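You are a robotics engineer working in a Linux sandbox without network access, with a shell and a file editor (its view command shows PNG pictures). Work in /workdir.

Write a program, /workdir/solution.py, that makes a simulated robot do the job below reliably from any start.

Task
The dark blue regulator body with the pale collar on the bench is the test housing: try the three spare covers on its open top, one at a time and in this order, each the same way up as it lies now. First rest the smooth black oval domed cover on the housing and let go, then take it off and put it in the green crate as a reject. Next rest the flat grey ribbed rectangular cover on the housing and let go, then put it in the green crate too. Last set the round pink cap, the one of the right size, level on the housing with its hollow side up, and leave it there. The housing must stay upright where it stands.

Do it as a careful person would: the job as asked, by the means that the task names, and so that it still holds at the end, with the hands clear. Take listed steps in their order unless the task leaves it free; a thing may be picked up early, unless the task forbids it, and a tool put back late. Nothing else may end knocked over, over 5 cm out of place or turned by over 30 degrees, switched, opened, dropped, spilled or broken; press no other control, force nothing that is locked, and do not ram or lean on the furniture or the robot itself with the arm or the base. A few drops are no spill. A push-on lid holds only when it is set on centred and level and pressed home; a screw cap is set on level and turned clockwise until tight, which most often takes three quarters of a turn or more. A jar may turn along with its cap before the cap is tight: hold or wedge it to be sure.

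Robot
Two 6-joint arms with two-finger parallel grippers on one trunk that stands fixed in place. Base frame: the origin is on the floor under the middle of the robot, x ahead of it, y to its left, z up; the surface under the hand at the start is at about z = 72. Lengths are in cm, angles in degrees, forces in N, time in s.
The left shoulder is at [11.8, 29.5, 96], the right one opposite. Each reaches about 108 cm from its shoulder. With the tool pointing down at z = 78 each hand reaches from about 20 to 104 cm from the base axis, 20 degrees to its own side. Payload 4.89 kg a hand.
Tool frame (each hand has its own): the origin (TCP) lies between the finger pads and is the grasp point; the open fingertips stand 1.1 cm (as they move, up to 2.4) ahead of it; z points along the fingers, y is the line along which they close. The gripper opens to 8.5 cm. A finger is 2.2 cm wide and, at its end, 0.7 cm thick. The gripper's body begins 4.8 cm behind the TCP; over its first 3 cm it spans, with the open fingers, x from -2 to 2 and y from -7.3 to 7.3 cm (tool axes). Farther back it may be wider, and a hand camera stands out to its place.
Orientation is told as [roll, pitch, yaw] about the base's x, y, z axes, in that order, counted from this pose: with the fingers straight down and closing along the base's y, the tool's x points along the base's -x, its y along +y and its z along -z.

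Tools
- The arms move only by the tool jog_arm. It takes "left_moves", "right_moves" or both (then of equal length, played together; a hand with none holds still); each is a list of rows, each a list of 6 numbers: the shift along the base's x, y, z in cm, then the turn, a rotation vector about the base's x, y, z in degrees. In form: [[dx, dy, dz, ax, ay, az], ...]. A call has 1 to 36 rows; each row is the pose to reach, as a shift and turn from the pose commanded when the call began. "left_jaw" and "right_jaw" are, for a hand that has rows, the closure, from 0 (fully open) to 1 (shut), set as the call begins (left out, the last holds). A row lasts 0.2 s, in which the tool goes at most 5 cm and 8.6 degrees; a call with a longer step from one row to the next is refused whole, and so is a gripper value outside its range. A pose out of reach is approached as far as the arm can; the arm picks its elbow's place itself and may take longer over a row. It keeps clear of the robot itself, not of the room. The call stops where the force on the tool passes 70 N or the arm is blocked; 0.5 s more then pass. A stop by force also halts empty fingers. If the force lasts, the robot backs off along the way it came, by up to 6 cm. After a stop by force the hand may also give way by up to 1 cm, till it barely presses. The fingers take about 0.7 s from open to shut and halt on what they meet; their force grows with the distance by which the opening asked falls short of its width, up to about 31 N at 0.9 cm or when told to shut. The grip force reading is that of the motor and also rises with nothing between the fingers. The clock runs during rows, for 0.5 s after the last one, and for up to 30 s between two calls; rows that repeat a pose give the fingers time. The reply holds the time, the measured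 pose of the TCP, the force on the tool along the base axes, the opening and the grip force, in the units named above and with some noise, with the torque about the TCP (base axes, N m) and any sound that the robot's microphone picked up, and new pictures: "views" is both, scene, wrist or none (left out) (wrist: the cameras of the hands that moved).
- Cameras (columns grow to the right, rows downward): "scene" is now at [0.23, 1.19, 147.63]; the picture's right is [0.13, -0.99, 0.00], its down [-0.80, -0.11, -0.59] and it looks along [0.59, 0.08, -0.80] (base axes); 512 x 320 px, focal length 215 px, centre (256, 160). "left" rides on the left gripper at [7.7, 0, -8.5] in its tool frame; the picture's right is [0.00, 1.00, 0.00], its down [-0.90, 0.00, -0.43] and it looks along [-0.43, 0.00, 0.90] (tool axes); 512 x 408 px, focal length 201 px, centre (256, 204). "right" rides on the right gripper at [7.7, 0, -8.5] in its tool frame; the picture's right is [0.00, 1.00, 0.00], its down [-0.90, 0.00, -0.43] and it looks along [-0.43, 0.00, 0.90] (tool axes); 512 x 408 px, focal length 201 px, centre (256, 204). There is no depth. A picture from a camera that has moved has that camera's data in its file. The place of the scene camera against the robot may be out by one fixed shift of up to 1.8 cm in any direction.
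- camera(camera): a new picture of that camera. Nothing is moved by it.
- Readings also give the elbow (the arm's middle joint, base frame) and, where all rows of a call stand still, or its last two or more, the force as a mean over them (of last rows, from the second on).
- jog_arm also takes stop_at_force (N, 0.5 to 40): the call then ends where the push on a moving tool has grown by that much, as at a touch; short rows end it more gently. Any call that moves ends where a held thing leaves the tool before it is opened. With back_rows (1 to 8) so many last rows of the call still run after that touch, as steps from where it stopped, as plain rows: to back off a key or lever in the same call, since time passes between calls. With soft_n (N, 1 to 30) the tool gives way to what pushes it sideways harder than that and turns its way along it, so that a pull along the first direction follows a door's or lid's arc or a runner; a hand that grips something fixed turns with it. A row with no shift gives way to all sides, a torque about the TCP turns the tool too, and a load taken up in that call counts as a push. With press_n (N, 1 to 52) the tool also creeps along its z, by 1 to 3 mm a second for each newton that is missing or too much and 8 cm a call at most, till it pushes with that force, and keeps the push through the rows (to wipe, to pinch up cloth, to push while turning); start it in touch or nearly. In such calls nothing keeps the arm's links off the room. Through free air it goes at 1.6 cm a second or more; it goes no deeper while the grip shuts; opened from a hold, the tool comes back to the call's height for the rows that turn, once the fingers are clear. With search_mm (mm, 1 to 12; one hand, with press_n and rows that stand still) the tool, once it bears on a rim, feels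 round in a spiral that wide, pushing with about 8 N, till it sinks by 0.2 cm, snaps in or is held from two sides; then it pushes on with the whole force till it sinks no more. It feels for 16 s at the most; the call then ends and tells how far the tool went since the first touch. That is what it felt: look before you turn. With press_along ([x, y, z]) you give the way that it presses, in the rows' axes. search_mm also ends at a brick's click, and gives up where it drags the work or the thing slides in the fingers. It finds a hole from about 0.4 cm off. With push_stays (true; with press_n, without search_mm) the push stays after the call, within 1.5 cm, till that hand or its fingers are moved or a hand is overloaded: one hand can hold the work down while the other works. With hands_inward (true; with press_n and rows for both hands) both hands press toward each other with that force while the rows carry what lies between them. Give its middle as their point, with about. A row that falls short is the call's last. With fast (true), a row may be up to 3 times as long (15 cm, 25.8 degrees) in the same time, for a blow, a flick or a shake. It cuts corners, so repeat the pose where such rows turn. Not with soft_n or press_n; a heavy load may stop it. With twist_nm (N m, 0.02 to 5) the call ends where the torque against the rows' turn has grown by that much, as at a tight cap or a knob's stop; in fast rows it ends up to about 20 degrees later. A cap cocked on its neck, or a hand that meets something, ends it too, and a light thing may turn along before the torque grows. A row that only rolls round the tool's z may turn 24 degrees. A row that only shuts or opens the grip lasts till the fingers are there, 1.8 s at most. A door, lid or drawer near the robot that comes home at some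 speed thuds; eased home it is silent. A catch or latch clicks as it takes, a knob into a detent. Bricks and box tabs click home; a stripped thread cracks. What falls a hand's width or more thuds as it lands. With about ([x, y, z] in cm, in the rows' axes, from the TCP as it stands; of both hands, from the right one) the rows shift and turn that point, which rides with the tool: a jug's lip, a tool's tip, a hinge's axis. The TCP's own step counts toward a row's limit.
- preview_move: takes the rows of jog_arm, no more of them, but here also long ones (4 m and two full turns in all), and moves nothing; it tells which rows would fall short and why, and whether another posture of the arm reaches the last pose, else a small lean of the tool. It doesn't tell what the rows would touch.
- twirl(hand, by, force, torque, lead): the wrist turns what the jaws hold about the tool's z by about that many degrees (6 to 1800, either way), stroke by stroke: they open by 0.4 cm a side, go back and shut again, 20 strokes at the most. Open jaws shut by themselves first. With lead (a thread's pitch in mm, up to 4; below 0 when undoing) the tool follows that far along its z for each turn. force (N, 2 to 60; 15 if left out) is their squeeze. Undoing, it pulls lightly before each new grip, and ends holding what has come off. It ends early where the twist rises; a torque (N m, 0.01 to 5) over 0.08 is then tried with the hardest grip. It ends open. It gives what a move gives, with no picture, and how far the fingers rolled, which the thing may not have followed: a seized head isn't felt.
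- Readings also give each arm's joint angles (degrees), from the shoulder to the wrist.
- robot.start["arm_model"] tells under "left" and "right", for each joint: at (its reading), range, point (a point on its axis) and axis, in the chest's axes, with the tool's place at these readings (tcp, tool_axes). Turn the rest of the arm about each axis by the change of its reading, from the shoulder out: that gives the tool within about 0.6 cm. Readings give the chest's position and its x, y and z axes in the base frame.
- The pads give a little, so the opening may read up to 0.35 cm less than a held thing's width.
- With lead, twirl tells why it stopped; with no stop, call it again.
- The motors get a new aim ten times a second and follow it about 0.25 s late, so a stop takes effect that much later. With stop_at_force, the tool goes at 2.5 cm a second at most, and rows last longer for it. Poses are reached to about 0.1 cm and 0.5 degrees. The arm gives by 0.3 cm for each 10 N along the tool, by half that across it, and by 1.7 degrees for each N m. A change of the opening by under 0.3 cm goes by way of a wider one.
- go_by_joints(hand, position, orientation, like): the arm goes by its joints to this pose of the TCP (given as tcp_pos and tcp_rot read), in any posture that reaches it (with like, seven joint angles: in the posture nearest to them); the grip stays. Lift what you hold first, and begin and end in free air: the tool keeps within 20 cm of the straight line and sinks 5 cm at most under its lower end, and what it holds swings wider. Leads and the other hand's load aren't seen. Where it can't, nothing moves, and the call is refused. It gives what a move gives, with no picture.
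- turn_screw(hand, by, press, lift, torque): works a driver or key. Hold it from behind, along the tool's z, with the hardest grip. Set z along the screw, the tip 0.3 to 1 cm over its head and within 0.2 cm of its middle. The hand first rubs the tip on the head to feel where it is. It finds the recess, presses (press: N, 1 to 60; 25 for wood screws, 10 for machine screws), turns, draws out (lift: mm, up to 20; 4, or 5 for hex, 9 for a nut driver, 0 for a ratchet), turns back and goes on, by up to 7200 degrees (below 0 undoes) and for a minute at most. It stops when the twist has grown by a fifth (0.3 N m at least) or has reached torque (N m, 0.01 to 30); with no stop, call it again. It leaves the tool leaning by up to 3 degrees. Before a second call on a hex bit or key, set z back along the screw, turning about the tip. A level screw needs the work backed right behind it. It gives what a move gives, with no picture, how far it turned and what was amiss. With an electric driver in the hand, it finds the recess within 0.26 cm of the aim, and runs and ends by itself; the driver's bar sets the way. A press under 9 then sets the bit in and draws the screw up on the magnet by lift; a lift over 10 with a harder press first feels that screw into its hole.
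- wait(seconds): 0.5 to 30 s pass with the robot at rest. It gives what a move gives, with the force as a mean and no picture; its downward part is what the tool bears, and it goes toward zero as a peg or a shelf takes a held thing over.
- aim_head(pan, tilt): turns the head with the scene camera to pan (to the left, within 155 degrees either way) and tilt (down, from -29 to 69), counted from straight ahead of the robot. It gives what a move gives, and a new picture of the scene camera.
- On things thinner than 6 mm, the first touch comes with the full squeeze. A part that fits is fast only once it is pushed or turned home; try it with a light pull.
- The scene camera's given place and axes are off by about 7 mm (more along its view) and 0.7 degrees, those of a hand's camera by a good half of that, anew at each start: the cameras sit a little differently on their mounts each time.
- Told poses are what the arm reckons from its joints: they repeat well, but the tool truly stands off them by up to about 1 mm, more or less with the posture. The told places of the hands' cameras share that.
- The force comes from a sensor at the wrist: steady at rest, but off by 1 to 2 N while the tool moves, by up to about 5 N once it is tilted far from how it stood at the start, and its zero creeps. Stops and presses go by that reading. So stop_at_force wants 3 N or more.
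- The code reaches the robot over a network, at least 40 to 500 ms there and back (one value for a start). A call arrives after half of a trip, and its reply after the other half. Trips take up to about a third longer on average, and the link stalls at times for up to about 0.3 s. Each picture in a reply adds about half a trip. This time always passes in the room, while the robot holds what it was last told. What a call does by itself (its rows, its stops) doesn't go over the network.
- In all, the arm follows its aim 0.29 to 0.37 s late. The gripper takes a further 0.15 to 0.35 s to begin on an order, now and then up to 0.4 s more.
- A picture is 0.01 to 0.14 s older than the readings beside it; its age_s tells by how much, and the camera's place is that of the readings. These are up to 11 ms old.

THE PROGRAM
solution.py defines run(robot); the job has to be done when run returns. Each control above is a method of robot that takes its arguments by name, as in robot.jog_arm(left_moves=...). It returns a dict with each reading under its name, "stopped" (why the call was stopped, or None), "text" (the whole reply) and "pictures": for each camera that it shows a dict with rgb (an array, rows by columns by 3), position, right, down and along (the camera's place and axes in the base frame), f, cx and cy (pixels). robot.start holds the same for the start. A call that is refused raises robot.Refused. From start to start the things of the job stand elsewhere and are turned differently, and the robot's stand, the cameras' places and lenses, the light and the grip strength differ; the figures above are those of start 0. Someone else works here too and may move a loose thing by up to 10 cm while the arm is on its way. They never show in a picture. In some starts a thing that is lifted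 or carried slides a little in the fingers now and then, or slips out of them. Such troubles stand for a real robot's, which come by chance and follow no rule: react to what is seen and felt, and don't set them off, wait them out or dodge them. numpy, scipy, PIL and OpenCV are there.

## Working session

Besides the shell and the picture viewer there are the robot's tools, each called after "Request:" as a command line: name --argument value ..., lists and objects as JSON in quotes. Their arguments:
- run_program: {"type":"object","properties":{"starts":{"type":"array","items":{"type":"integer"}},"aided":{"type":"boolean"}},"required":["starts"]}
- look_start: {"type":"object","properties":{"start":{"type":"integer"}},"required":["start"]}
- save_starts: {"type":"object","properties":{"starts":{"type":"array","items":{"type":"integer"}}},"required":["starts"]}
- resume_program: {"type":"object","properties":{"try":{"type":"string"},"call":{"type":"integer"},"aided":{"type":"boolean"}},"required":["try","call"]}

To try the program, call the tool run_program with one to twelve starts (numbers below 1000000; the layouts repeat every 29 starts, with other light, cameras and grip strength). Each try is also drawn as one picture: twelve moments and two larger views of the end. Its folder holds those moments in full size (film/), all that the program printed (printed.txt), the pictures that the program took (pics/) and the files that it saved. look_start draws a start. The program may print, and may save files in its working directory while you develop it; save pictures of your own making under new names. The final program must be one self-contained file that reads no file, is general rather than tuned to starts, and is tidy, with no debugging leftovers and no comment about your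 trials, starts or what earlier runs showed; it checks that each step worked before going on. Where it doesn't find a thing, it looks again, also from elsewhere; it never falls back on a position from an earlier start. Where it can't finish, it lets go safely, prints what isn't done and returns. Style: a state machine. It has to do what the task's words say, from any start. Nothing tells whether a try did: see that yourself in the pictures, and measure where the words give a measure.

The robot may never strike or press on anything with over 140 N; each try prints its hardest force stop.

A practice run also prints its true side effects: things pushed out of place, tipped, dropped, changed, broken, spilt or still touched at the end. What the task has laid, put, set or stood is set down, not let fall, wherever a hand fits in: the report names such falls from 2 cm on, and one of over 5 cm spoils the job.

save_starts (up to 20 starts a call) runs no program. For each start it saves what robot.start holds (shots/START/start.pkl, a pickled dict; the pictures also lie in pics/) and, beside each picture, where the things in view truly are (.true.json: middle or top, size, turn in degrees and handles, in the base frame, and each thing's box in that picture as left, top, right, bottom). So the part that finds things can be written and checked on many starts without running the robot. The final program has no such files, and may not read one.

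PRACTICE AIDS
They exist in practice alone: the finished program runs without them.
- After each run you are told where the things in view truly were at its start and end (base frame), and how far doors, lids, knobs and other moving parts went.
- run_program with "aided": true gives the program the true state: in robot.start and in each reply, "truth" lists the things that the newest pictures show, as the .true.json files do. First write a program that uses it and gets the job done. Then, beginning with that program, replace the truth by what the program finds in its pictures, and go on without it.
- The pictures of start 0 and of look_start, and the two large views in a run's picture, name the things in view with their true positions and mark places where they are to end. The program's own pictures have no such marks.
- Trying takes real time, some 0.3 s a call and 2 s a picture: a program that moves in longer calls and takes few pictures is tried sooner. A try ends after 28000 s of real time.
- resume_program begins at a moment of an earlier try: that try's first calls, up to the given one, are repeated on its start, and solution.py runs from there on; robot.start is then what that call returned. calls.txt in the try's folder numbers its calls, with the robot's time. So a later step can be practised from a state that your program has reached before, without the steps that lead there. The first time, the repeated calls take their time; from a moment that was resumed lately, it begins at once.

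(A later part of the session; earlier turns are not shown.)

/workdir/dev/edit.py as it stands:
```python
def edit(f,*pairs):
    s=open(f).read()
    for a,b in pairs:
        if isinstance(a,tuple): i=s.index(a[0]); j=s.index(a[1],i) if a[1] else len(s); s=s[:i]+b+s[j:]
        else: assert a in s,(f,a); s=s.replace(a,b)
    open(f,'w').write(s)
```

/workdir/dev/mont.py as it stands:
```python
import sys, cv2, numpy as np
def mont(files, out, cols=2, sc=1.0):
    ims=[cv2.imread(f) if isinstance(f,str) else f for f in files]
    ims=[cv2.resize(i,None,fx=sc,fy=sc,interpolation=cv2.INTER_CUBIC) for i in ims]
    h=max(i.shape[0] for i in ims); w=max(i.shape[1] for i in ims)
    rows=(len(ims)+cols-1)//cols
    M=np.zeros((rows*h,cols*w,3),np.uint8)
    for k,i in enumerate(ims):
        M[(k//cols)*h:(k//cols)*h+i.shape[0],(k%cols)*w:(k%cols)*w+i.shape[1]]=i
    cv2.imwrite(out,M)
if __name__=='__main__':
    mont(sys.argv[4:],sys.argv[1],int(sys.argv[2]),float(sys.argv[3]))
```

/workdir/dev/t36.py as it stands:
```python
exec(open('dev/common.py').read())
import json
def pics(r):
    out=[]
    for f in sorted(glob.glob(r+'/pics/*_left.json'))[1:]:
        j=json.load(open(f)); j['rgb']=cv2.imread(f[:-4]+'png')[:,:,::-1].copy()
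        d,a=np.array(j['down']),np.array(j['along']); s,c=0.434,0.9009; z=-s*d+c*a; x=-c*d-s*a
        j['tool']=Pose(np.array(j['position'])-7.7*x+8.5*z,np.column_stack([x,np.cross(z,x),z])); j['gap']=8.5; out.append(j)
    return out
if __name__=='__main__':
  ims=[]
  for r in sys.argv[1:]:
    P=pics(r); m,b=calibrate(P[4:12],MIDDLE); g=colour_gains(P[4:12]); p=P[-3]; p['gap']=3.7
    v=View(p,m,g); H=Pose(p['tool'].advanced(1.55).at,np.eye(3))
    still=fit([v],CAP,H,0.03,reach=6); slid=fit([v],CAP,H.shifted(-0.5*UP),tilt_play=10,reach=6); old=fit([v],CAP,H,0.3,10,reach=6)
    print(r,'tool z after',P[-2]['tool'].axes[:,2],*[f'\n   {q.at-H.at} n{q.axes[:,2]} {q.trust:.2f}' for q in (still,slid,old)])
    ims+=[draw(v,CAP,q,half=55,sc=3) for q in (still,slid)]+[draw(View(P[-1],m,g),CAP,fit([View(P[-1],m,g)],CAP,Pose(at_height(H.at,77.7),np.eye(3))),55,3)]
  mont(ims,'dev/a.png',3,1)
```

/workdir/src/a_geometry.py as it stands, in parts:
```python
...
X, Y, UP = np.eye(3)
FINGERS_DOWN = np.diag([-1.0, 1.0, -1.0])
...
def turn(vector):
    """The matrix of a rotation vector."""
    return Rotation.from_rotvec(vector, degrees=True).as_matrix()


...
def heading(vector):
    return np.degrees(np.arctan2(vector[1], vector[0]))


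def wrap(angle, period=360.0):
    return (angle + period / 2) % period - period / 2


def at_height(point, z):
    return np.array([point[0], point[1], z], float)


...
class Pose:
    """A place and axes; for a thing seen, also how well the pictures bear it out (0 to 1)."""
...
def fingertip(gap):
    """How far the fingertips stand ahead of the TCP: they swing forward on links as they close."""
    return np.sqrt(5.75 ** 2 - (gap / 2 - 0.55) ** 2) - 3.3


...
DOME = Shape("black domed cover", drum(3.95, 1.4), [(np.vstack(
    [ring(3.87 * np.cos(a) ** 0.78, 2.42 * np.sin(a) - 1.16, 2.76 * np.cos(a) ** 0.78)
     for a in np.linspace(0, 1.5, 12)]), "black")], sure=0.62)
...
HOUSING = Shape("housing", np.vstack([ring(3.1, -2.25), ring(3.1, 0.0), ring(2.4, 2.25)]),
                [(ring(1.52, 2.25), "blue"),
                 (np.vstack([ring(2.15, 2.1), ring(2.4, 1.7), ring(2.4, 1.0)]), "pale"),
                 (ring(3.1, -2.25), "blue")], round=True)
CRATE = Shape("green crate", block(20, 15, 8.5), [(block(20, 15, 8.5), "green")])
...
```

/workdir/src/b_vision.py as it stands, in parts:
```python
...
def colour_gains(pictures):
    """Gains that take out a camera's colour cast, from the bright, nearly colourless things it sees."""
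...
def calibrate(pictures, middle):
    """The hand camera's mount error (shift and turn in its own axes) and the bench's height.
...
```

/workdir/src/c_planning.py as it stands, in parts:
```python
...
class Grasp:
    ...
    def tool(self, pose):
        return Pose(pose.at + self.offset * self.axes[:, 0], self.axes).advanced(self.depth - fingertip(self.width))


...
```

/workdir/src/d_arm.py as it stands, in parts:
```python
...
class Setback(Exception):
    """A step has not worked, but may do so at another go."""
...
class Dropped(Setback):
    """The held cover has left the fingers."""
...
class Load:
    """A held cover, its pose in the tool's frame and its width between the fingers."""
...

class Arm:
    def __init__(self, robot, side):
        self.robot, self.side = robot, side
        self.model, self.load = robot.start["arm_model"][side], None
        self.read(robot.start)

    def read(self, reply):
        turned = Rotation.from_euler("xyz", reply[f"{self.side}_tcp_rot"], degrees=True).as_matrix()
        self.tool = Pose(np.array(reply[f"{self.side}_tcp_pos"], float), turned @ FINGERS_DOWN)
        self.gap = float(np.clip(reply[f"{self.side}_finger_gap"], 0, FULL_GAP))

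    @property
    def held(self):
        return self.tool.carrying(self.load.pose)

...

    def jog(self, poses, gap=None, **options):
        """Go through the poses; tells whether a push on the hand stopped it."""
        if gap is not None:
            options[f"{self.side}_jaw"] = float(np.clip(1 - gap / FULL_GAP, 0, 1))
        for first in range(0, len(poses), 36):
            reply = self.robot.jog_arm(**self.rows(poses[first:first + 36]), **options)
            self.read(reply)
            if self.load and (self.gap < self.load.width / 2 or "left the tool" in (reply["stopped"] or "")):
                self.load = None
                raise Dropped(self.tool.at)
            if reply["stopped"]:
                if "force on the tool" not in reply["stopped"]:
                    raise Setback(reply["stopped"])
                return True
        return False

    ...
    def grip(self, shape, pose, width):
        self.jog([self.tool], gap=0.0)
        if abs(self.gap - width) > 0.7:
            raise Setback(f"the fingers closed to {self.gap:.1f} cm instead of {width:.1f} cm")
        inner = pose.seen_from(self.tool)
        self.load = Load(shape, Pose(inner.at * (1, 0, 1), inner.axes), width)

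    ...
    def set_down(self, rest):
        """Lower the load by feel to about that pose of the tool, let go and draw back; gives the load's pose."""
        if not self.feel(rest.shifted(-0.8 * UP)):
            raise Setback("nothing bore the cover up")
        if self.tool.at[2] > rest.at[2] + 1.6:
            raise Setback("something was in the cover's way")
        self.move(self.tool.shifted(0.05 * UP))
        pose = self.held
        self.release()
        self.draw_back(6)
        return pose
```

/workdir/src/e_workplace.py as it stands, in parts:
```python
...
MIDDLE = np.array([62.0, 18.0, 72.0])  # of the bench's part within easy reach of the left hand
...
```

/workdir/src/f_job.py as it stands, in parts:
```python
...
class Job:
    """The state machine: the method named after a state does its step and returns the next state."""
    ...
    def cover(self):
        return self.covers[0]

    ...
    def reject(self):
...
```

View /workdir/dev/a.png

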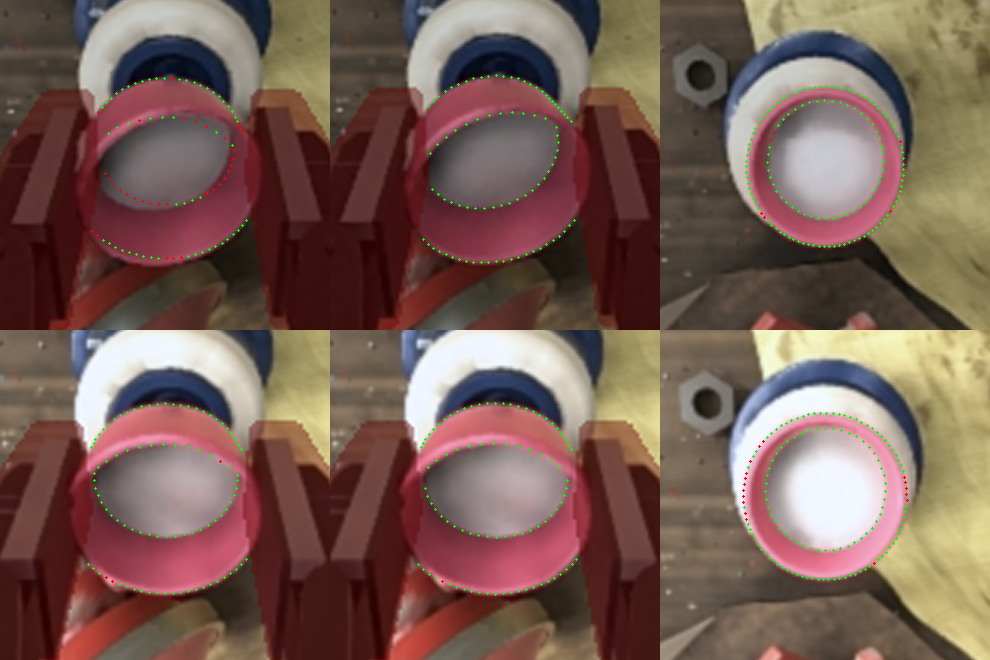

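Request:
run_program --starts '[122,123,124,125,126,127,128,129,130]'

```text
start 122: the program ran to its end; ended at 270 s after 186 calls; force stops 0; side effects: none; picture: runs/022_start122/film.png
truly, at the start (base frame, cm): domed plastic cover middle [40.7, 17.4, 73.4], turned 127.0 degrees; regulator body middle [81.4, 17.2, 74.6], turned -100.0 degrees; crate plastic top [35.5, -24.1, 73.2], turned -90.0 degrees; ribbed plastic cover middle [56.0, 13.0, 72.6], turned -90.0 degrees; bottle cap middle [41.5, 29.1, 72.8], turned 161.0 degrees
truly, at the end (base frame, cm): domed plastic cover middle [38.4, -18.2, 74.6], turned 90.0 degrees; regulator body middle [81.4, 17.2, 74.6], turned -99.0 degrees; crate plastic top [35.5, -24.1, 73.2], turned -90.0 degrees; ribbed plastic cover middle [38.5, -30.1, 73.4], turned -90.0 degrees; bottle cap middle [81.5, 17.2, 77.7], turned -139.0 degrees; plastic ring middle [67.4, 12.8, 72.8], turned -96.0 degrees; threaded plastic ring middle [74.0, 22.0, 74.1], turned -1.0 degrees; trodden yellow sack middle [63.9, 27.7, 72.2], turned -90.0 degrees; plastic collar middle [81.4, 17.2, 76.2], turned -99.0 degrees; plastic cap middle [72.0, 27.5, 73.2], turned 146.0 degrees; threaded plastic ring middle [74.6, 29.2, 74.3], turned 2.0 degrees; club hammer middle [61.7, 2.0, 73.9], turned -93.0 degrees; valve spindle middle [82.7, 25.2, 73.2], turned -89.0 degrees; small pawl middle [76.5, 9.2, 72.2], turned 57.0 degrees; threaded plastic ring middle [78.8, 27.3, 73.0], turned -92.0 degrees; hex nut middle [79.6, 13.5, 72.3], turned -62.0 degrees
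truly, parts that move: orange regulator knob turns from 0 (shut) to 90 (open) degrees: 0 at the start, 0 to 0 on the way, 0 at the end; red regulator knob turns from 0 (shut) to 90 (open) degrees: -0 at the start, -0 to -0 on the way, -0 at the end; pliers handle turns from 0 (shut) to 28 (open) degrees: 0 at the start, 0 to 0 on the way, 0 at the end
Done: both rejects were tried and are in the crate, and the pink cap is on the housing.

start 123: the program ran to its end; ended at 213 s after 120 calls; force stops 0; side effects: crate plastic was pushed out of place; dome was dropped, not set down; domed plastic cover was let fall 13 cm into its place; picture: runs/022_start123/film.png
truly, at the start (base frame, cm): domed plastic cover middle [44.1, 19.5, 73.4], turned 49.0 degrees; regulator body middle [81.4, 12.2, 74.6], turned -100.0 degrees; crate plastic top [35.5, -29.1, 73.2], turned -90.0 degrees; ribbed plastic cover middle [55.1, 7.0, 72.6], turned 12.0 degrees; bottle cap middle [46.4, 35.3, 72.8], turned 38.0 degrees
truly, at the end (base frame, cm): domed plastic cover middle [40.7, 5.3, 74.6], turned 73.0 degrees; regulator body middle [81.4, 12.2, 74.6], turned -99.0 degrees; crate plastic top [36.9, -8.6, 73.2], turned -86.0 degrees; ribbed plastic cover middle [56.1, 8.3, 72.6], turned 9.0 degrees; bottle cap middle [46.4, 35.3, 72.8], turned 38.0 degrees; open cream sack middle [45.7, 67.5, 81.6], turned -90.0 degrees
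truly, parts that move: orange regulator knob turns from 0 (shut) to 90 (open) degrees: 0 at the start, 0 to 0 on the way, 0 at the end; red regulator knob turns from 0 (shut) to 90 (open) degrees: -0 at the start, -0 to -0 on the way, -0 at the end; pliers handle turns from 0 (shut) to 28 (open) degrees: 0 at the start, 0 to 0 on the way, 0 at the end
Setback in REJECT: something was in the cover's way
Setback in REJECT: something was in the cover's way
Setback in REJECT: something was in the cover's way
Setback in REJECT: something was in the cover's way
Setback in REJECT: something was in the cover's way
Setback in REJECT: something was in the cover's way
Setback in REJECT: something was in the cover's way
Setback in REJECT: something was in the cover's way
Setback in REJECT: something was in the cover's way
Not done: the black domed cover has not been put in the crate.
Not done: the grey ribbed cover has not been set on the housing.
Not done: the grey ribbed cover has not been put in the crate.
Not done: the pink cap has not been set on the housing.

start 124: the program ran to its end; ended at 314 s after 186 calls; force stops 0; side effects: none; picture: runs/022_start124/film.png
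truly, at the start (base frame, cm): domed plastic cover middle [44.2, 14.2, 73.4], turned 75.0 degrees; regulator body middle [81.4, 17.2, 74.6], turned -100.0 degrees; crate plastic top [35.5, -24.1, 73.2], turned -90.0 degrees; ribbed plastic cover middle [56.2, 14.4, 72.6], turned -76.0 degrees; bottle cap middle [48.2, 32.3, 72.8], turned 141.0 degrees; trodden yellow sack middle [63.9, 27.7, 72.2], turned -90.0 degrees; threaded plastic ring middle [74.6, 29.2, 74.3], turned 3.0 degrees; green crate middle [35.5, -24.1, 80.5], turned -90.0 degrees; plastic cap middle [72.0, 27.6, 73.2], turned 146.0 degrees; brass nipple middle [74.0, 36.9, 72.9], turned 6.0 degrees; rubber diaphragm middle [76.8, 33.7, 73.6], turned -81.0 degrees; threaded plastic ring middle [74.0, 22.0, 74.1], turned -1.0 degrees; threaded plastic ring middle [78.3, 41.4, 74.2], turned -149.0 degrees; plastic collar middle [79.2, 31.3, 74.0], turned -96.0 degrees; broken plastic collar middle [80.8, 40.0, 74.1], turned 86.0 degrees; plastic collar middle [78.5, 37.6, 72.7], turned -90.0 degrees
truly, at the end (base frame, cm): domed plastic cover middle [38.6, -17.7, 74.6], turned 103.0 degrees; regulator body middle [81.4, 17.2, 74.6], turned -100.0 degrees; crate plastic top [35.5, -24.1, 73.2], turned -90.0 degrees; ribbed plastic cover middle [38.5, -30.1, 73.4], turned -90.0 degrees; bottle cap middle [81.4, 17.2, 77.7], turned -159.0 degrees; plastic ring middle [67.4, 12.8, 72.8], turned -96.0 degrees; threaded plastic ring middle [74.0, 22.0, 74.1], turned -1.0 degrees; trodden yellow sack middle [63.9, 27.7, 72.2], turned -90.0 degrees; plastic collar middle [81.4, 17.2, 76.2], turned -100.0 degrees; plastic cap middle [72.0, 27.6, 73.2], turned 146.0 degrees; threaded plastic ring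 middle [74.6, 29.2, 74.3], turned 2.0 degrees; club hammer middle [61.7, 2.0, 73.9], turned -93.0 degrees; valve spindle middle [82.7, 25.2, 73.2], turned -89.0 degrees; small pawl middle [76.5, 9.3, 72.2], turned 57.0 degrees; threaded plastic ring middle [78.8, 27.3, 73.0], turned -92.0 degrees; hex nut middle [79.6, 13.6, 72.3], turned -62.0 degrees
truly, parts that move: orange regulator knob turns from 0 (shut) to 90 (open) degrees: 0 at the start, 0 to 0 on the way, 0 at the end; red regulator knob turns from 0 (shut) to 90 (open) degrees: -0 at the start, -0 to -0 on the way, -0 at the end; pliers handle turns from 0 (shut) to 28 (open) degrees: 0 at the start, 0 to 0 on the way, 0 at the end
Done: both rejects were tried and are in the crate, and the pink cap is on the housing.

start 125: the program ran to its end; ended at 358 s after 187 calls; force stops 0; side effects: none; picture: runs/022_start125/film.png
truly, at the start (base frame, cm): domed plastic cover middle [41.1, 6.3, 73.4], turned 148.0 degrees; regulator body middle [81.4, 17.2, 74.6], turned -100.0 degrees; crate plastic top [35.5, -24.1, 73.2], turned -90.0 degrees; ribbed plastic cover middle [54.6, 13.3, 72.6], turned 145.0 degrees; bottle cap middle [44.4, 36.2, 72.8], turned -108.0 degrees; green crate middle [35.5, -24.1, 80.5], turned -90.0 degrees
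truly, at the end (base frame, cm): domed plastic cover middle [38.7, -18.1, 74.6], turned -151.0 degrees; regulator body middle [81.4, 17.2, 74.6], turned -99.0 degrees; crate plastic top [35.5, -24.1, 73.2], turned -90.0 degrees; ribbed plastic cover middle [38.4, -30.1, 73.4], turned 90.0 degrees; bottle cap middle [81.5, 17.1, 77.7], turned -107.0 degrees; plastic ring middle [67.4, 12.8, 72.8], turned -96.0 degrees; threaded plastic ring middle [74.0, 22.0, 74.1], turned -1.0 degrees; trodden yellow sack middle [63.9, 27.7, 72.2], turned -90.0 degrees; plastic collar middle [81.4, 17.2, 76.2], turned -99.0 degrees; plastic cap middle [72.0, 27.6, 73.2], turned 146.0 degrees; threaded plastic ring middle [74.6, 29.2, 74.3], turned 3.0 degrees; club hammer middle [61.7, 2.0, 73.9], turned -93.0 degrees; valve spindle middle [82.7, 25.2, 73.2], turned -89.0 degrees; small pawl middle [76.5, 9.3, 72.2], turned 57.0 degrees; threaded plastic ring middle [78.8, 27.3, 73.0], turned -92.0 degrees; hex nut middle [79.6, 13.6, 72.3], turned -62.0 degrees
truly, parts that move: orange regulator knob turns from 0 (shut) to 90 (open) degrees: 0 at the start, 0 to 0 on the way, 0 at the end; red regulator knob turns from 0 (shut) to 90 (open) degrees: -0 at the start, -0 to -0 on the way, -0 at the end; pliers handle turns from 0 (shut) to 28 (open) degrees: 0 at the start, 0 to 0 on the way, 0 at the end
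Done: both rejects were tried and are in the crate, and the pink cap is on the housing.

start 126: the program ran to its end; ended at 307 s after 186 calls; force stops 0; side effects: none; picture: runs/022_start126/film.png
truly, at the start (base frame, cm): domed plastic cover middle [40.7, 17.1, 73.4], turned 14.0 degrees; regulator body middle [81.4, 17.2, 74.6], turned -100.0 degrees; crate plastic top [35.5, -24.1, 73.2], turned -90.0 degrees; ribbed plastic cover middle [58.6, 13.5, 72.6], turned 138.0 degrees; bottle cap middle [42.0, 37.9, 72.8], turned -1.0 degrees; green crate middle [35.5, -24.1, 80.5], turned -90.0 degrees; yellow sack end middle [66.7, -9.9, 72.2], turned -90.0 degrees; club hammer middle [61.7, 2.0, 73.9], turned -93.0 degrees; open cream sack middle [45.7, 72.5, 81.6], turned -90.0 degrees; black sandal middle [75.4, 57.6, 75.6], turned 68.0 degrees; brass nipple middle [74.0, 36.9, 72.9], turned 6.0 degrees; threaded plastic ring middle [78.3, 41.4, 74.2], turned -149.0 degrees; broken plastic housing middle [64.9, -22.0, 73.4], turned 156.0 degrees; plastic nipple middle [77.4, 44.6, 73.4], turned 145.0 degrees; cap nut middle [69.6, 3.7, 72.7], turned -79.0 degrees
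truly, at the end (base frame, cm): domed plastic cover middle [38.5, -17.9, 74.6], turned 16.0 degrees; regulator body middle [81.4, 17.2, 74.6], turned -100.0 degrees; crate plastic top [35.5, -24.1, 73.2], turned -90.0 degrees; ribbed plastic cover middle [38.5, -30.0, 73.4], turned -90.0 degrees; bottle cap middle [81.4, 17.2, 77.7], turned 0.0 degrees; plastic ring middle [67.4, 12.8, 72.8], turned -96.0 degrees; threaded plastic ring middle [74.0, 22.0, 74.1], turned -1.0 degrees; trodden yellow sack middle [63.9, 27.7, 72.2], turned -90.0 degrees; plastic collar middle [81.4, 17.2, 76.2], turned -100.0 degrees; plastic cap middle [72.0, 27.6, 73.2], turned 146.0 degrees; threaded plastic ring middle [74.6, 29.2, 74.3], turned 3.0 degrees; club hammer middle [61.7, 2.0, 73.9], turned -93.0 degrees; valve spindle middle [82.7, 25.2, 73.2], turned -89.0 degrees; small pawl middle [76.5, 9.3, 72.2], turned 57.0 degrees; threaded plastic ring middle [78.8, 27.3, 73.0], turned -92.0 degrees; hex nut middle [79.6, 13.6, 72.3], turned -62.0 degrees
truly, parts that move: orange regulator knob turns from 0 (shut) to 90 (open) degrees: 0 at the start, 0 to 0 on the way, 0 at the end; red regulator knob turns from 0 (shut) to 90 (open) degrees: -0 at the start, -0 to -0 on the way, -0 at the end; pliers handle turns from 0 (shut) to 28 (open) degrees: 0 at the start, 0 to 0 on the way, 0 at the end
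Done: both rejects were tried and are in the crate, and the pink cap is on the housing.

start 127: the program ran to its end; ended at 290 s after 185 calls; force stops 0; side effects: none; picture: runs/022_start127/film.png
truly, at the start (base frame, cm): domed plastic cover middle [45.1, 11.6, 73.4], turned 162.0 degrees; regulator body middle [86.4, 22.2, 74.6], turned -100.0 degrees; crate plastic top [40.5, -19.1, 73.2], turned -90.0 degrees; ribbed plastic cover middle [60.7, 19.4, 72.6], turned 143.0 degrees; bottle cap middle [51.6, 43.0, 72.8], turned 103.0 degrees
truly, at the end (base frame, cm): domed plastic cover middle [43.5, -12.9, 74.6], turned -133.0 degrees; regulator body middle [86.4, 22.2, 74.6], turned -99.0 degrees; crate plastic top [40.5, -19.1, 73.2], turned -90.0 degrees; ribbed plastic cover middle [43.5, -25.2, 73.4], turned 89.0 degrees; bottle cap middle [86.4, 22.1, 77.7], turned 103.0 degrees; plastic ring middle [72.4, 17.8, 72.8], turned -96.0 degrees; trodden yellow sack middle [68.9, 32.7, 72.2], turned -90.0 degrees; club hammer middle [66.7, 7.0, 73.9], turned -93.0 degrees; threaded plastic ring middle [79.0, 27.0, 74.1], turned -1.0 degrees; plastic collar middle [86.4, 22.2, 76.2], turned -99.0 degrees; plastic cap middle [77.0, 32.5, 73.2], turned 146.0 degrees; small pawl middle [81.5, 14.2, 72.2], turned 57.0 degrees; zinc shard middle [81.0, 7.7, 73.0], turned -87.0 degrees; threaded plastic ring middle [79.6, 34.2, 74.3], turned 3.0 degrees; hex nut middle [84.6, 18.5, 72.3], turned -62.0 degrees; valve spindle middle [87.7, 30.2, 73.2], turned -89.0 degrees
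truly, parts that move: orange regulator knob turns from 0 (shut) to 90 (open) degrees: 0 at the start, 0 to 0 on the way, 0 at the end; red regulator knob turns from 0 (shut) to 90 (open) degrees: -0 at the start, -0 to -0 on the way, -0 at the end; pliers handle turns from 0 (shut) to 28 (open) degrees: 0 at the start, 0 to 0 on the way, 0 at the end
Done: both rejects were tried and are in the crate, and the pink cap is on the housing.

start 128: the program ran to its end; ended at 444 s after 274 calls; force stops 0; side effects: none; picture: runs/022_start128/film.png
truly, at the start (base frame, cm): domed plastic cover middle [45.8, 7.0, 73.4], turned -25.0 degrees; regulator body middle [86.4, 17.2, 74.6], turned -100.0 degrees; crate plastic top [40.5, -24.1, 73.2], turned -90.0 degrees; ribbed plastic cover middle [63.8, 14.3, 72.6], turned 36.0 degrees; bottle cap middle [51.3, 24.7, 72.8], turned 117.0 degrees; green crate middle [40.5, -24.1, 80.5], turned -90.0 degrees; broken plastic housing middle [69.9, -22.0, 73.4], turned 156.0 degrees; yellow sack end middle [71.7, -9.9, 72.2], turned -90.0 degrees
truly, at the end (base frame, cm): domed plastic cover middle [43.4, -18.2, 74.6], turned 29.0 degrees; regulator body middle [86.4, 17.2, 74.6], turned -100.0 degrees; crate plastic top [40.5, -24.1, 73.2], turned -90.0 degrees; ribbed plastic cover middle [43.3, -30.1, 73.4], turned 90.0 degrees; bottle cap middle [86.5, 17.2, 77.7], turned 117.0 degrees; plastic ring middle [72.0, 13.2, 72.8], turned -87.0 degrees; trodden yellow sack middle [68.4, 28.1, 72.2], turned -89.0 degrees; threaded plastic ring middle [78.6, 23.2, 74.1], turned -12.0 degrees; plastic cap middle [76.5, 28.2, 73.2], turned 141.0 degrees; threaded plastic ring middle [79.6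, 29.5, 74.1], turned -10.0 degrees; plastic collar middle [86.4, 17.2, 76.2], turned -100.0 degrees; club hammer middle [66.7, 2.0, 73.9], turned -93.0 degrees; valve spindle middle [87.7, 25.2, 73.2], turned -89.0 degrees; small pawl middle [81.5, 9.3, 72.2], turned 57.0 degrees; threaded plastic ring middle [83.8, 27.3, 73.0], turned -92.0 degrees; hex nut middle [84.6, 13.6, 72.3], turned -62.0 degrees
truly, parts that move: orange regulator knob turns from 0 (shut) to 90 (open) degrees: 0 at the start, 0 to 0 on the way, 0 at the end; red regulator knob turns from 0 (shut) to 90 (open) degrees: -0 at the start, -0 to -0 on the way, -0 at the end; pliers handle turns from 0 (shut) to 28 (open) degrees: 0 at the start, 0 to 0 on the way, 0 at the end
Setback in TRY_ON: it slipped out of the fingers
Setback in PICK: stopped in row 1 (left hand): the held thing left the tool; the commanded pose is now the measured one
Setback in PICK: it slipped out of the fingers
Done: both rejects were tried and are in the crate, and the pink cap is on the housing.

start 129: the program ran to its end; ended at 298 s after 185 calls; force stops 0; side effects: none; picture: runs/022_start129/film.png
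truly, at the start (base frame, cm): domed plastic cover middle [47.3, 8.9, 73.4], turned -165.0 degrees; regulator body middle [86.4, 22.2, 74.6], turned -100.0 degrees; crate plastic top [40.5, -19.1, 73.2], turned -90.0 degrees; ribbed plastic cover middle [62.3, 18.9, 72.6], turned -13.0 degrees; bottle cap middle [45.9, 31.0, 72.8], turned 128.0 degrees; green crate middle [40.5, -19.1, 80.5], turned -90.0 degrees
truly, at the end (base frame, cm): domed plastic cover middle [43.6, -12.9, 74.6], turned -76.0 degrees; regulator body middle [86.4, 22.2, 74.6], turned -100.0 degrees; crate plastic top [40.5, -19.1, 73.2], turned -90.0 degrees; ribbed plastic cover middle [43.1, -25.0, 73.4], turned -91.0 degrees; bottle cap middle [86.4, 22.2, 77.7], turned 53.0 degrees; plastic ring middle [72.4, 17.8, 72.8], turned -96.0 degrees; trodden yellow sack middle [68.9, 32.7, 72.2], turned -90.0 degrees; club hammer middle [66.7, 7.0, 73.9], turned -93.0 degrees; threaded plastic ring middle [79.0, 27.0, 74.1], turned -1.0 degrees; plastic collar middle [86.4, 22.2, 76.2], turned -100.0 degrees; plastic cap middle [77.0, 32.6, 73.2], turned 146.0 degrees; small pawl middle [81.5, 14.3, 72.2], turned 57.0 degrees; zinc shard middle [81.0, 7.7, 73.0], turned -87.0 degrees; threaded plastic ring middle [79.6, 34.2, 74.3], turned 3.0 degrees; hex nut middle [84.6, 18.6, 72.3], turned -62.0 degrees; valve spindle middle [87.7, 30.2, 73.2], turned -89.0 degrees
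truly, parts that move: orange regulator knob turns from 0 (shut) to 90 (open) degrees: 0 at the start, 0 to 0 on the way, 0 at the end; red regulator knob turns from 0 (shut) to 90 (open) degrees: -0 at the start, -0 to -0 on the way, -0 at the end; pliers handle turns from 0 (shut) to 28 (open) degrees: 0 at the start, 0 to 0 on the way, 0 at the end
Done: both rejects were tried and are in the crate, and the pink cap is on the housing.

start 130: the program ran to its end; ended at 316 s after 185 calls; force stops 0; side effects: none; picture: runs/022_start130/film.png
truly, at the start (base frame, cm): domed plastic cover middle [44.7, 22.5, 73.4], turned -146.0 degrees; regulator body middle [86.4, 22.2, 74.6], turned -100.0 degrees; crate plastic top [40.5, -19.1, 73.2], turned -90.0 degrees; ribbed plastic cover middle [61.0, 18.0, 72.6], turned -90.0 degrees; bottle cap middle [53.4, 21.6, 72.8], turned 178.0 degrees; green crate middle [40.5, -19.1, 80.5], turned -90.0 degrees; open cream sack middle [50.7, 77.5, 81.6], turned -90.0 degrees; black sandal middle [80.4, 62.6, 75.6], turned 68.0 degrees; brass nipple middle [79.0, 41.9, 72.9], turned 6.0 degrees; threaded plastic ring middle [83.3, 46.4, 74.2], turned -149.0 degrees; plastic nipple middle [82.4, 49.6, 73.4], turned 145.0 degrees
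truly, at the end (base frame, cm): domed plastic cover middle [43.7, -12.8, 74.6], turned -152.0 degrees; regulator body middle [86.4, 22.2, 74.6], turned -99.0 degrees; crate plastic top [40.5, -19.1, 73.2], turned -90.0 degrees; ribbed plastic cover middle [43.2, -25.0, 73.4], turned -90.0 degrees; bottle cap middle [86.5, 22.2, 77.7], turned 151.0 degrees; plastic ring middle [72.4, 17.8, 72.8], turned -96.0 degrees; trodden yellow sack middle [68.9, 32.7, 72.2], turned -90.0 degrees; club hammer middle [66.7, 7.0, 73.9], turned -93.0 degrees; threaded plastic ring middle [79.0, 27.0, 74.1], turned -1.0 degrees; plastic collar middle [86.4, 22.2, 76.2], turned -99.0 degrees; plastic cap middle [77.0, 32.6, 73.2], turned 146.0 degrees; small pawl middle [81.5, 14.3, 72.2], turned 57.0 degrees; zinc shard middle [81.0, 7.7, 73.0], turned -87.0 degrees; threaded plastic ring middle [79.6, 34.2, 74.3], turned 3.0 degrees; hex nut middle [84.6, 18.6, 72.3], turned -62.0 degrees; valve spindle middle [87.7, 30.2, 73.2], turned -89.0 degrees
truly, parts that move: orange regulator knob turns from 0 (shut) to 90 (open) degrees: 0 at the start, 0 to 0 on the way, 0 at the end; red regulator knob turns from 0 (shut) to 90 (open) degrees: -0 at the start, -0 to -0 on the way, -0 at the end; pliers handle turns from 0 (shut) to 28 (open) degrees: 0 at the start, 0 to 0 on the way, 0 at the end
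Done: both rejects were tried and are in the crate, and the pink cap is on the housing.
```

View /workdir/runs/022_start123/film.png

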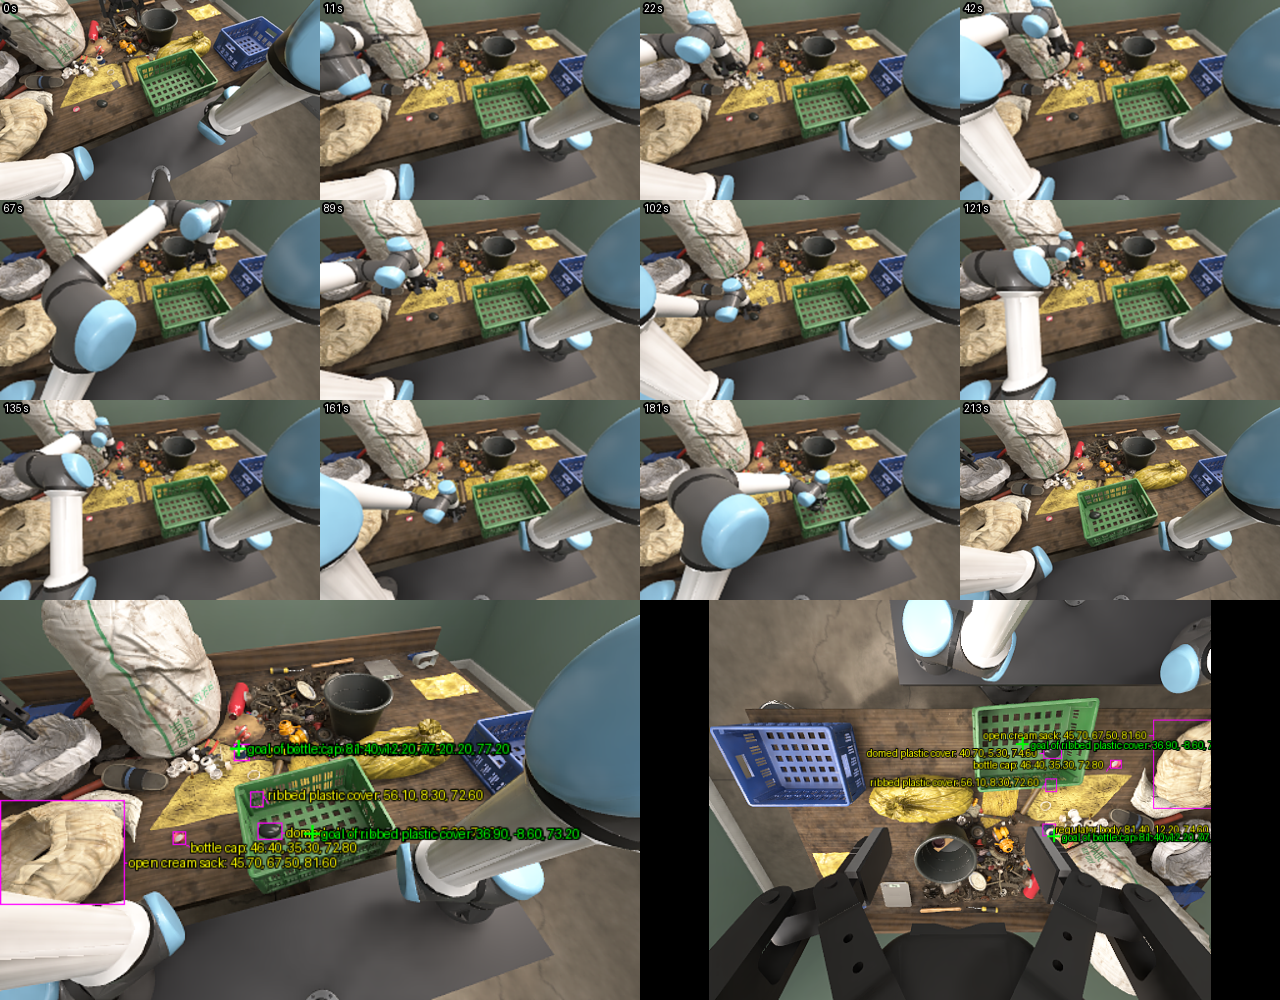

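```bash
cd /workdir && python3 - <<'E'
__name__='x'
exec(open('dev/t36.py').read())
r='runs/022_start123'; P=pics(r)
calls=[l.split() for l in open(r+'/calls.txt') if l.split()[0].isdigit()]; cams=[c for c in calls if c[3]=='camera']
for i,(p,c) in enumerate(zip(P,cams)):
    if i>=12: print(i,c[0],c[1],p['tool'].at,round(wrap(heading(p['tool'].axes[:,1])-90)),round(180-p['tool'].tilt))
print([ (c[0],c[1]) for c in calls if int(c[0])>int(cams[-2][0])][:16])
E
ls runs/022_start123/film
```

```text
12 31 66.9 [ 41.14 -31.8  106.  ] 0 1
13 33 69.2 [ 41.12 -26.76 106.08] 0 0
14 37 75.9 [82.46  9.74 93.05] 0 1
15 39 78.2 [82.39 14.72 93.06] 0 0
16 43 82.0 [86.48 12.28 82.6 ] 0 1
17 45 84.5 [79.42 12.32 82.67] 0 0
18 49 89.4 [49.08 17.12 93.01] 0 1
19 51 91.6 [49.14 22.11 92.99] 0 0
20 56 96.2 [49.03 19.9  80.79] 3 1
21 59 100.3 [44.1  19.59 76.63] 4 0
22 67 119.2 [81.41 12.31 80.16] 0 1
23 73 130.8 [81.43 12.34 84.23] 0 1
24 77 133.8 [86.41 12.34 85.48] 0 0
25 82 137.2 [86.54 12.4  85.6 ] 1 0
26 85 141.4 [81.51 12.29 81.68] 2 1
27 94 167.2 [ 38.44 -22.9   96.66] 0 0
[('86', '143.2'), ('87', '150.8'), ('88', '152.3'), ('89', '154.5'), ('90', '156.4'), ('91', '160.8'), ('92', '163.1'), ('93', '166.8'), ('94', '167.2'), ('95', '171.2'), ('96', '172.5'), ('97', '174.0'), ('98', '175.5'), ('99', '177.0'), ('100', '178.4'), ('101', '180.0')]
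00_0s.png
01_11s.png
02_22s.png
03_42s.png
04_67s.png
05_89s.png
06_102s.png
07_121s.png
08_135s.png
09_161s.png
10_181s.png
11_213s.png
```

```bash
cd /workdir && tail -12 runs/022_start123/calls.txt | tr '\n' ';'; cat > solution.py <<'E'
import numpy as np
def run(robot):
    def show(t,r): print(t,r['left_tcp_pos'],r['left_tcp_rot'],r['left_ft_force'],r['left_torque'],r['left_finger_gap'],r['left_elbow'],r.get('stopped'))
    show('start',robot.start)
    show('wait',robot.wait(seconds=1))
    robot.camera(camera='left'); r=robot.camera(camera='scene')
    print([(t['name'],t['centre'],t['tilt']) for t in r['truth'] if 'dome' in t['name'] or 'green' in t['name']])
    for i in range(3):
        show('feel',robot.jog_arm(left_moves=[[0,0,-0.2*(k+1),0,0,0] for k in range(10)],stop_at_force=3))
        show('wait',robot.wait(seconds=1))
E
```

```text
109 191.7 s jog_arm;110 193.1 s jog_arm;111 194.7 s jog_arm;112 196.0 s jog_arm;113 197.2 s jog_arm;114 198.7 s jog_arm;115 199.1 s preview_move;116 201.3 s jog_arm;117 204.7 s jog_arm;118 206.1 s jog_arm;119 208.0 s jog_arm;120 213.0 s jog_arm;
```

Request:
resume_program --try "022_start123" --call 95 --aided true

```text
start 123: the program ran to its end; ended at 184 s after 9 calls; force stops 0; side effects: dome is still touched; picture: runs/023_start123/film.png
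truly, at the start (base frame, cm): domed plastic cover middle [44.1, 19.5, 73.4], turned 49.0 degrees; regulator body middle [81.4, 12.2, 74.6], turned -100.0 degrees; crate plastic top [35.5, -29.1, 73.2], turned -90.0 degrees; ribbed plastic cover middle [55.1, 7.0, 72.6], turned 12.0 degrees; bottle cap middle [46.4, 35.3, 72.8], turned 38.0 degrees
truly, at the end (base frame, cm): domed plastic cover middle [39.2, -23.1, 74.6], turned 81.0 degrees; regulator body middle [81.4, 12.2, 74.6], turned -99.0 degrees; crate plastic top [35.5, -29.1, 73.2], turned -90.0 degrees; ribbed plastic cover middle [55.1, 7.0, 72.6], turned 12.0 degrees; green crate middle [35.5, -29.1, 80.5], turned -90.0 degrees; broken plastic housing middle [64.9, -27.0, 73.4], turned 156.0 degrees; yellow sack end middle [66.7, -14.9, 72.2], turned -90.0 degrees; grey sack end middle [70.3, -34.1, 72.2], turned -90.0 degrees; cold chisel middle [73.8, -16.6, 73.1], turned -99.0 degrees; rubber gasket middle [75.3, -32.2, 73.4], turned -91.0 degrees; full yellow sack middle [62.9, -52.2, 80.4], turned -90.0 degrees; club hammer middle [61.7, -3.0, 73.9], turned -93.0 degrees; crumpled foil middle [76.0, -33.4, 72.8], turned -90.0 degrees; plastic ring middle [67.4, 7.8, 72.8], turned -96.0 degrees; rubber wheel middle [81.9, -25.1, 74.7], turned -88.0 degrees; gas regulator middle [81.8, -13.2, 74.7], turned -9.0 degrees
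truly, parts that move: pliers handle turns from 0 (shut) to 28 (open) degrees: 0 at the start, 0 to 0 on the way, 0 at the end
start [38.51, -23.1, 76.57] [-0.2, -0.4, -0.1] [-0.3, 0.8, 0.8] [-0.13, -0.04, -0.01] 6.64 [24.0, 16.99, 125.3] None
wait [38.51, -23.1, 76.57] [-0.2, -0.4, -0.1] [-0.2, 0.4, 0.9] [-0.07, -0.02, 0.0] 6.64 [24.0, 16.99, 125.3] None
[('domed plastic cover', [39.2, -23.1, 74.6], 0), ('green crate', [35.5, -29.1, 80.5], 0)]
feel [38.51, -23.1, 76.57] [-0.2, -0.4, -0.1] [-0.2, 0.1, 1.1] [-0.05, -0.05, -0.01] 6.64 [24.0, 16.99, 125.3] stopped in row 2 (left hand): the force on the tool changed by as much as was asked; the commanded pose now lies on the row's line, as far along as the tool got
wait [38.51, -23.1, 76.57] [-0.2, -0.4, -0.1] [0.1, 0.1, 0.7] [-0.02, -0.01, 0.0] 6.64 [24.0, 16.99, 125.3] None
feel [38.51, -23.11, 76.57] [-0.2, -0.4, -0.1] [-0.6, 0.3, 0.8] [-0.05, -0.12, 0.0] 6.64 [24.0, 16.99, 125.3] stopped in row 2 (left hand): the force on the tool changed by as much as was asked; the commanded pose now lies on the row's line, as far along as the tool got
wait [38.51, -23.11, 76.57] [-0.2, -0.4, -0.1] [-0.6, 0.3, 0.7] [-0.05, -0.1, 0.0] 6.64 [24.0, 16.99, 125.3] None
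feel [38.51, -23.11, 76.57] [-0.2, -0.4, -0.1] [-0.5, 0.4, 1.0] [-0.06, -0.1, -0.01] 6.64 [24.0, 16.99, 125.3] stopped in row 3 (left hand): the force on the tool changed by as much as was asked; the commanded pose now lies on the row's line, as far along as the tool got
wait [38.51, -23.11, 76.58] [-0.2, -0.4, -0.1] [-0.3, 0.8, 0.3] [-0.11, -0.05, 0.0] 6.64 [24.0, 16.99, 125.3] None
```

```bash
cd /workdir && grep -l "cover's way" runs/*/printed.txt; python3 dev/mont.py dev/a.png 2 0.8 $(ls runs/022_start123/pics/*_left.png | tail -1) $(ls runs/023_start123/pics/*_left.png | tail -1)
```

```text
runs/022_start123/printed.txt
```

View /workdir/dev/a.png

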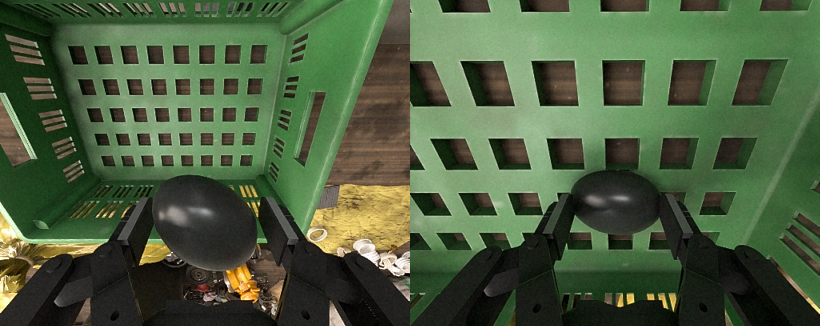

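```bash
cd /workdir && python3 - <<'E'
import sys; sys.path.insert(0,'dev')
from edit import edit
edit('src/d_arm.py',
('''class Arm:
    def __init__''','''class Arm:
    WIDTH_PLAY = 0.7  # by which the fingers' gap may differ from the width of a well held cover

    def __init__'''),
('''            if self.load and (self.gap < self.load.width / 2 or "left the tool" in (reply["stopped"] or "")):
                self.load = None
                raise Dropped(self.tool.at)
''','''            if self.load:
                self.watch_load(reply["stopped"] or "")
'''),
('''    def jog(self, poses''','''    def watch_load(self, stopped):
        """Fingers that have closed in are either empty or hold the cover by their very tips."""
        load = self.load
        if self.gap < load.width / 2 or "left the tool" in stopped:
            self.load = None
            raise Dropped(self.tool.at)
        if self.gap < load.width - self.WIDTH_PLAY:
            self.load = Load(load.shape, Pose(at_height(load.pose.at, fingertip(self.gap)), load.pose.axes), self.gap)

    def jog(self, poses'''),
('abs(self.gap - width) > 0.7','abs(self.gap - width) > self.WIDTH_PLAY'),
('''        if self.tool.at[2] > rest.at[2] + 1.6:
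            raise Setback("something was in the cover's way")
''',''))
E
python3 - <<'E'
__name__='x'
exec(open('dev/t36.py').read())
r='runs/022_start128'; P=pics(r)
calls=[l.split() for l in open(r+'/calls.txt') if l.split()[0].isdigit()]; cams=[c for c in calls if c[3]=='camera']
print('; '.join(f"{i} c{c[0]} {np.round(p['tool'].at).astype(int)} {round(wrap(heading(p['tool'].axes[:,1])-90))} {round(180-p['tool'].tilt)}" for i,(p,c) in enumerate(zip(P,cams)) if i>=20 and p['tool'].at[2]<82))
E
```

```text
20 c56 [46  6 81] -55 0; 21 c59 [46  7 77] -56 1; 22 c66 [86 17 80] 0 0; 26 c84 [86 17 82] -3 1; 31 c111 [67 10 79] -54 1; 32 c114 [64 14 75] -54 0; 35 c132 [82 11 82] 0 0; 36 c134 [82 21 82] 0 0; 37 c136 [72 16 82] 0 0; 38 c141 [81 20 80] 41 0; 39 c144 [77 16 76] 41 4; 42 c160 [82 13 82] 0 1; 43 c162 [82 23 82] 0 0; 44 c164 [72 18 82] 0 1; 45 c169 [80 22 80] 47 1; 46 c172 [77 18 76] 47 1; 49 c189 [82 13 82] 0 0; 50 c191 [82 23 82] 0 0; 51 c193 [72 18 82] 0 0; 52 c198 [80 22 80] 48 0; 53 c201 [77 18 76] 48 0; 54 c209 [87 17 81] 0 1; 58 c226 [87 17 80] -90 0; 63 c253 [56 25 80] 0 1; 64 c255 [51 25 76] 0 0; 65 c263 [86 17 81] 0 0
```

```bash
cd /workdir && python3 - <<'E'
__name__='x'
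exec(open('dev/t36.py').read())
P=pics('runs/022_start128')
mont([P[i]['rgb'][60:380,90:420,::-1] for i in (35,39,42,46,49,53)],'dev/a.png',3,0.9)
E
```

```text
(no output)
```

View /workdir/dev/a.png

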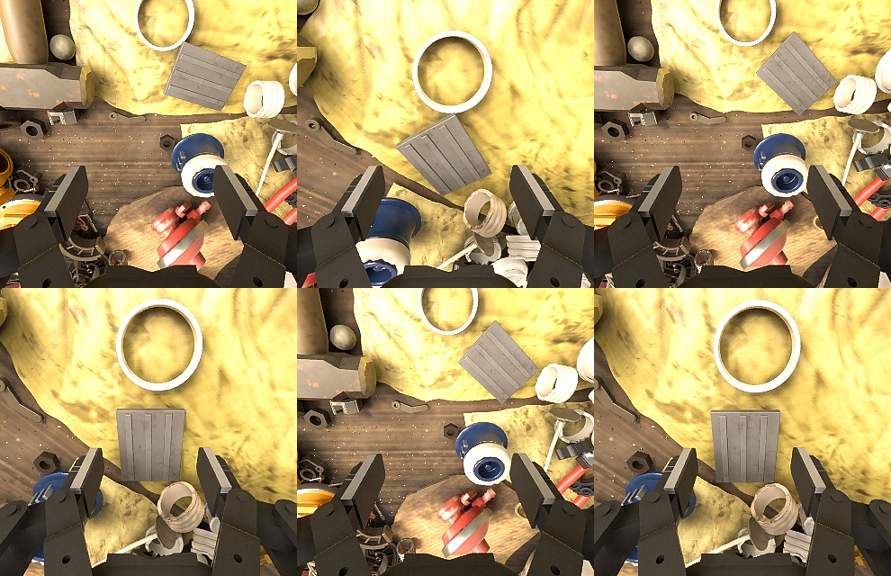

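```bash
cd /workdir && python3 - <<'E'
__name__='x'
exec(open('dev/t36.py').read())
P=pics('runs/022_start123'); m,b=calibrate(P[4:12],MIDDLE); g=colour_gains(P[4:12])
src=''.join(open(f).read() for f in sorted(glob.glob('src/*.py')))
open('solution.py','w').write(src+f'''

def run(robot):
    job=Job(robot); p=job.place; p.mount,p.bench,p.gains=np.array({m.tolist()}),{float(b)},np.array({g.tolist()})
    p.poses[CRATE]=Pose(np.array([35.5,-29.1,80.5]),turn(-90*UP)); p.poses[HOUSING]=Pose(np.array([81.4,12.2,74.6]),np.eye(3))
    job.hand.load=Load(DOME,Pose(np.array([0,0,-0.98]),FINGERS_DOWN.T@turn(50*UP)),7.9); job.cover.tried=True; job.surveyed=True
    job.hand.jog([job.hand.tool]); print('held at',job.hand.held.at.round(2))
    print(job.reject(),p.poses[DOME].at.round(2))
''')
E
```

```text
(no output)
```

Request:
resume_program --try "022_start123" --call 95 --aided true

```text
start 123: the program ran to its end; ended at 184 s after 8 calls; force stops 0; side effects: none; picture: runs/024_start123/film.png
truly, at the start (base frame, cm): domed plastic cover middle [44.1, 19.5, 73.4], turned 49.0 degrees; regulator body middle [81.4, 12.2, 74.6], turned -100.0 degrees; crate plastic top [35.5, -29.1, 73.2], turned -90.0 degrees; ribbed plastic cover middle [55.1, 7.0, 72.6], turned 12.0 degrees; bottle cap middle [46.4, 35.3, 72.8], turned 38.0 degrees
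truly, at the end (base frame, cm): domed plastic cover middle [38.5, -23.1, 74.6], turned 45.0 degrees; regulator body middle [81.4, 12.2, 74.6], turned -99.0 degrees; crate plastic top [35.5, -29.1, 73.2], turned -90.0 degrees; ribbed plastic cover middle [55.1, 7.0, 72.6], turned 12.0 degrees; bottle cap middle [46.4, 35.3, 72.8], turned 38.0 degrees; green crate middle [35.5, -29.1, 80.5], turned -90.0 degrees; broken plastic housing middle [64.9, -27.0, 73.4], turned 156.0 degrees; yellow sack end middle [66.7, -14.9, 72.2], turned -90.0 degrees; grey sack end middle [70.3, -34.1, 72.2], turned -90.0 degrees; full yellow sack middle [62.9, -52.2, 80.4], turned -90.0 degrees; cold chisel middle [73.8, -16.6, 73.1], turned -99.0 degrees; club hammer middle [61.7, -3.0, 73.9], turned -93.0 degrees; rubber gasket middle [75.3, -32.2, 73.4], turned -91.0 degrees; crumpled foil middle [76.0, -33.4, 72.8], turned -90.0 degrees
held at [ 38.46 -23.12  77.52]
State.NEXT [ 38.46 -23.04  74.74]
```

```bash
cd /workdir && cat runs/024_start123/calls.txt | tail -10 | tr '\n' ';'; grep -n "watch_load" solution.py; python3 - <<'E'
s=open('solution.py').read()
s=s.replace("    job.hand.jog([job.hand.tool]); print('held at',job.hand.held.at.round(2))","    print('t',robot.start['time_s'],'gap',job.hand.gap,job.hand.tool.at); job.hand.jog([job.hand.tool]); print('gap',job.hand.gap,'held at',job.hand.held.at.round(2),[t['centre'] for t in robot.camera(camera='left')['truth'] if 'dome' in t['name']])")
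open('solution.py','w').write(s)
E
```

```text
94 167.2 s camera;95 170.2 s jog_arm;96 171.4 s jog_arm;97 172.9 s jog_arm;98 176.1 s jog_arm;99 177.7 s jog_arm;100 179.2 s jog_arm;101 181.6 s jog_arm;102 183.8 s jog_arm;103 184.1 s camera;810:    def watch_load(self, stopped):
827:                self.watch_load(reply["stopped"] or "")
```

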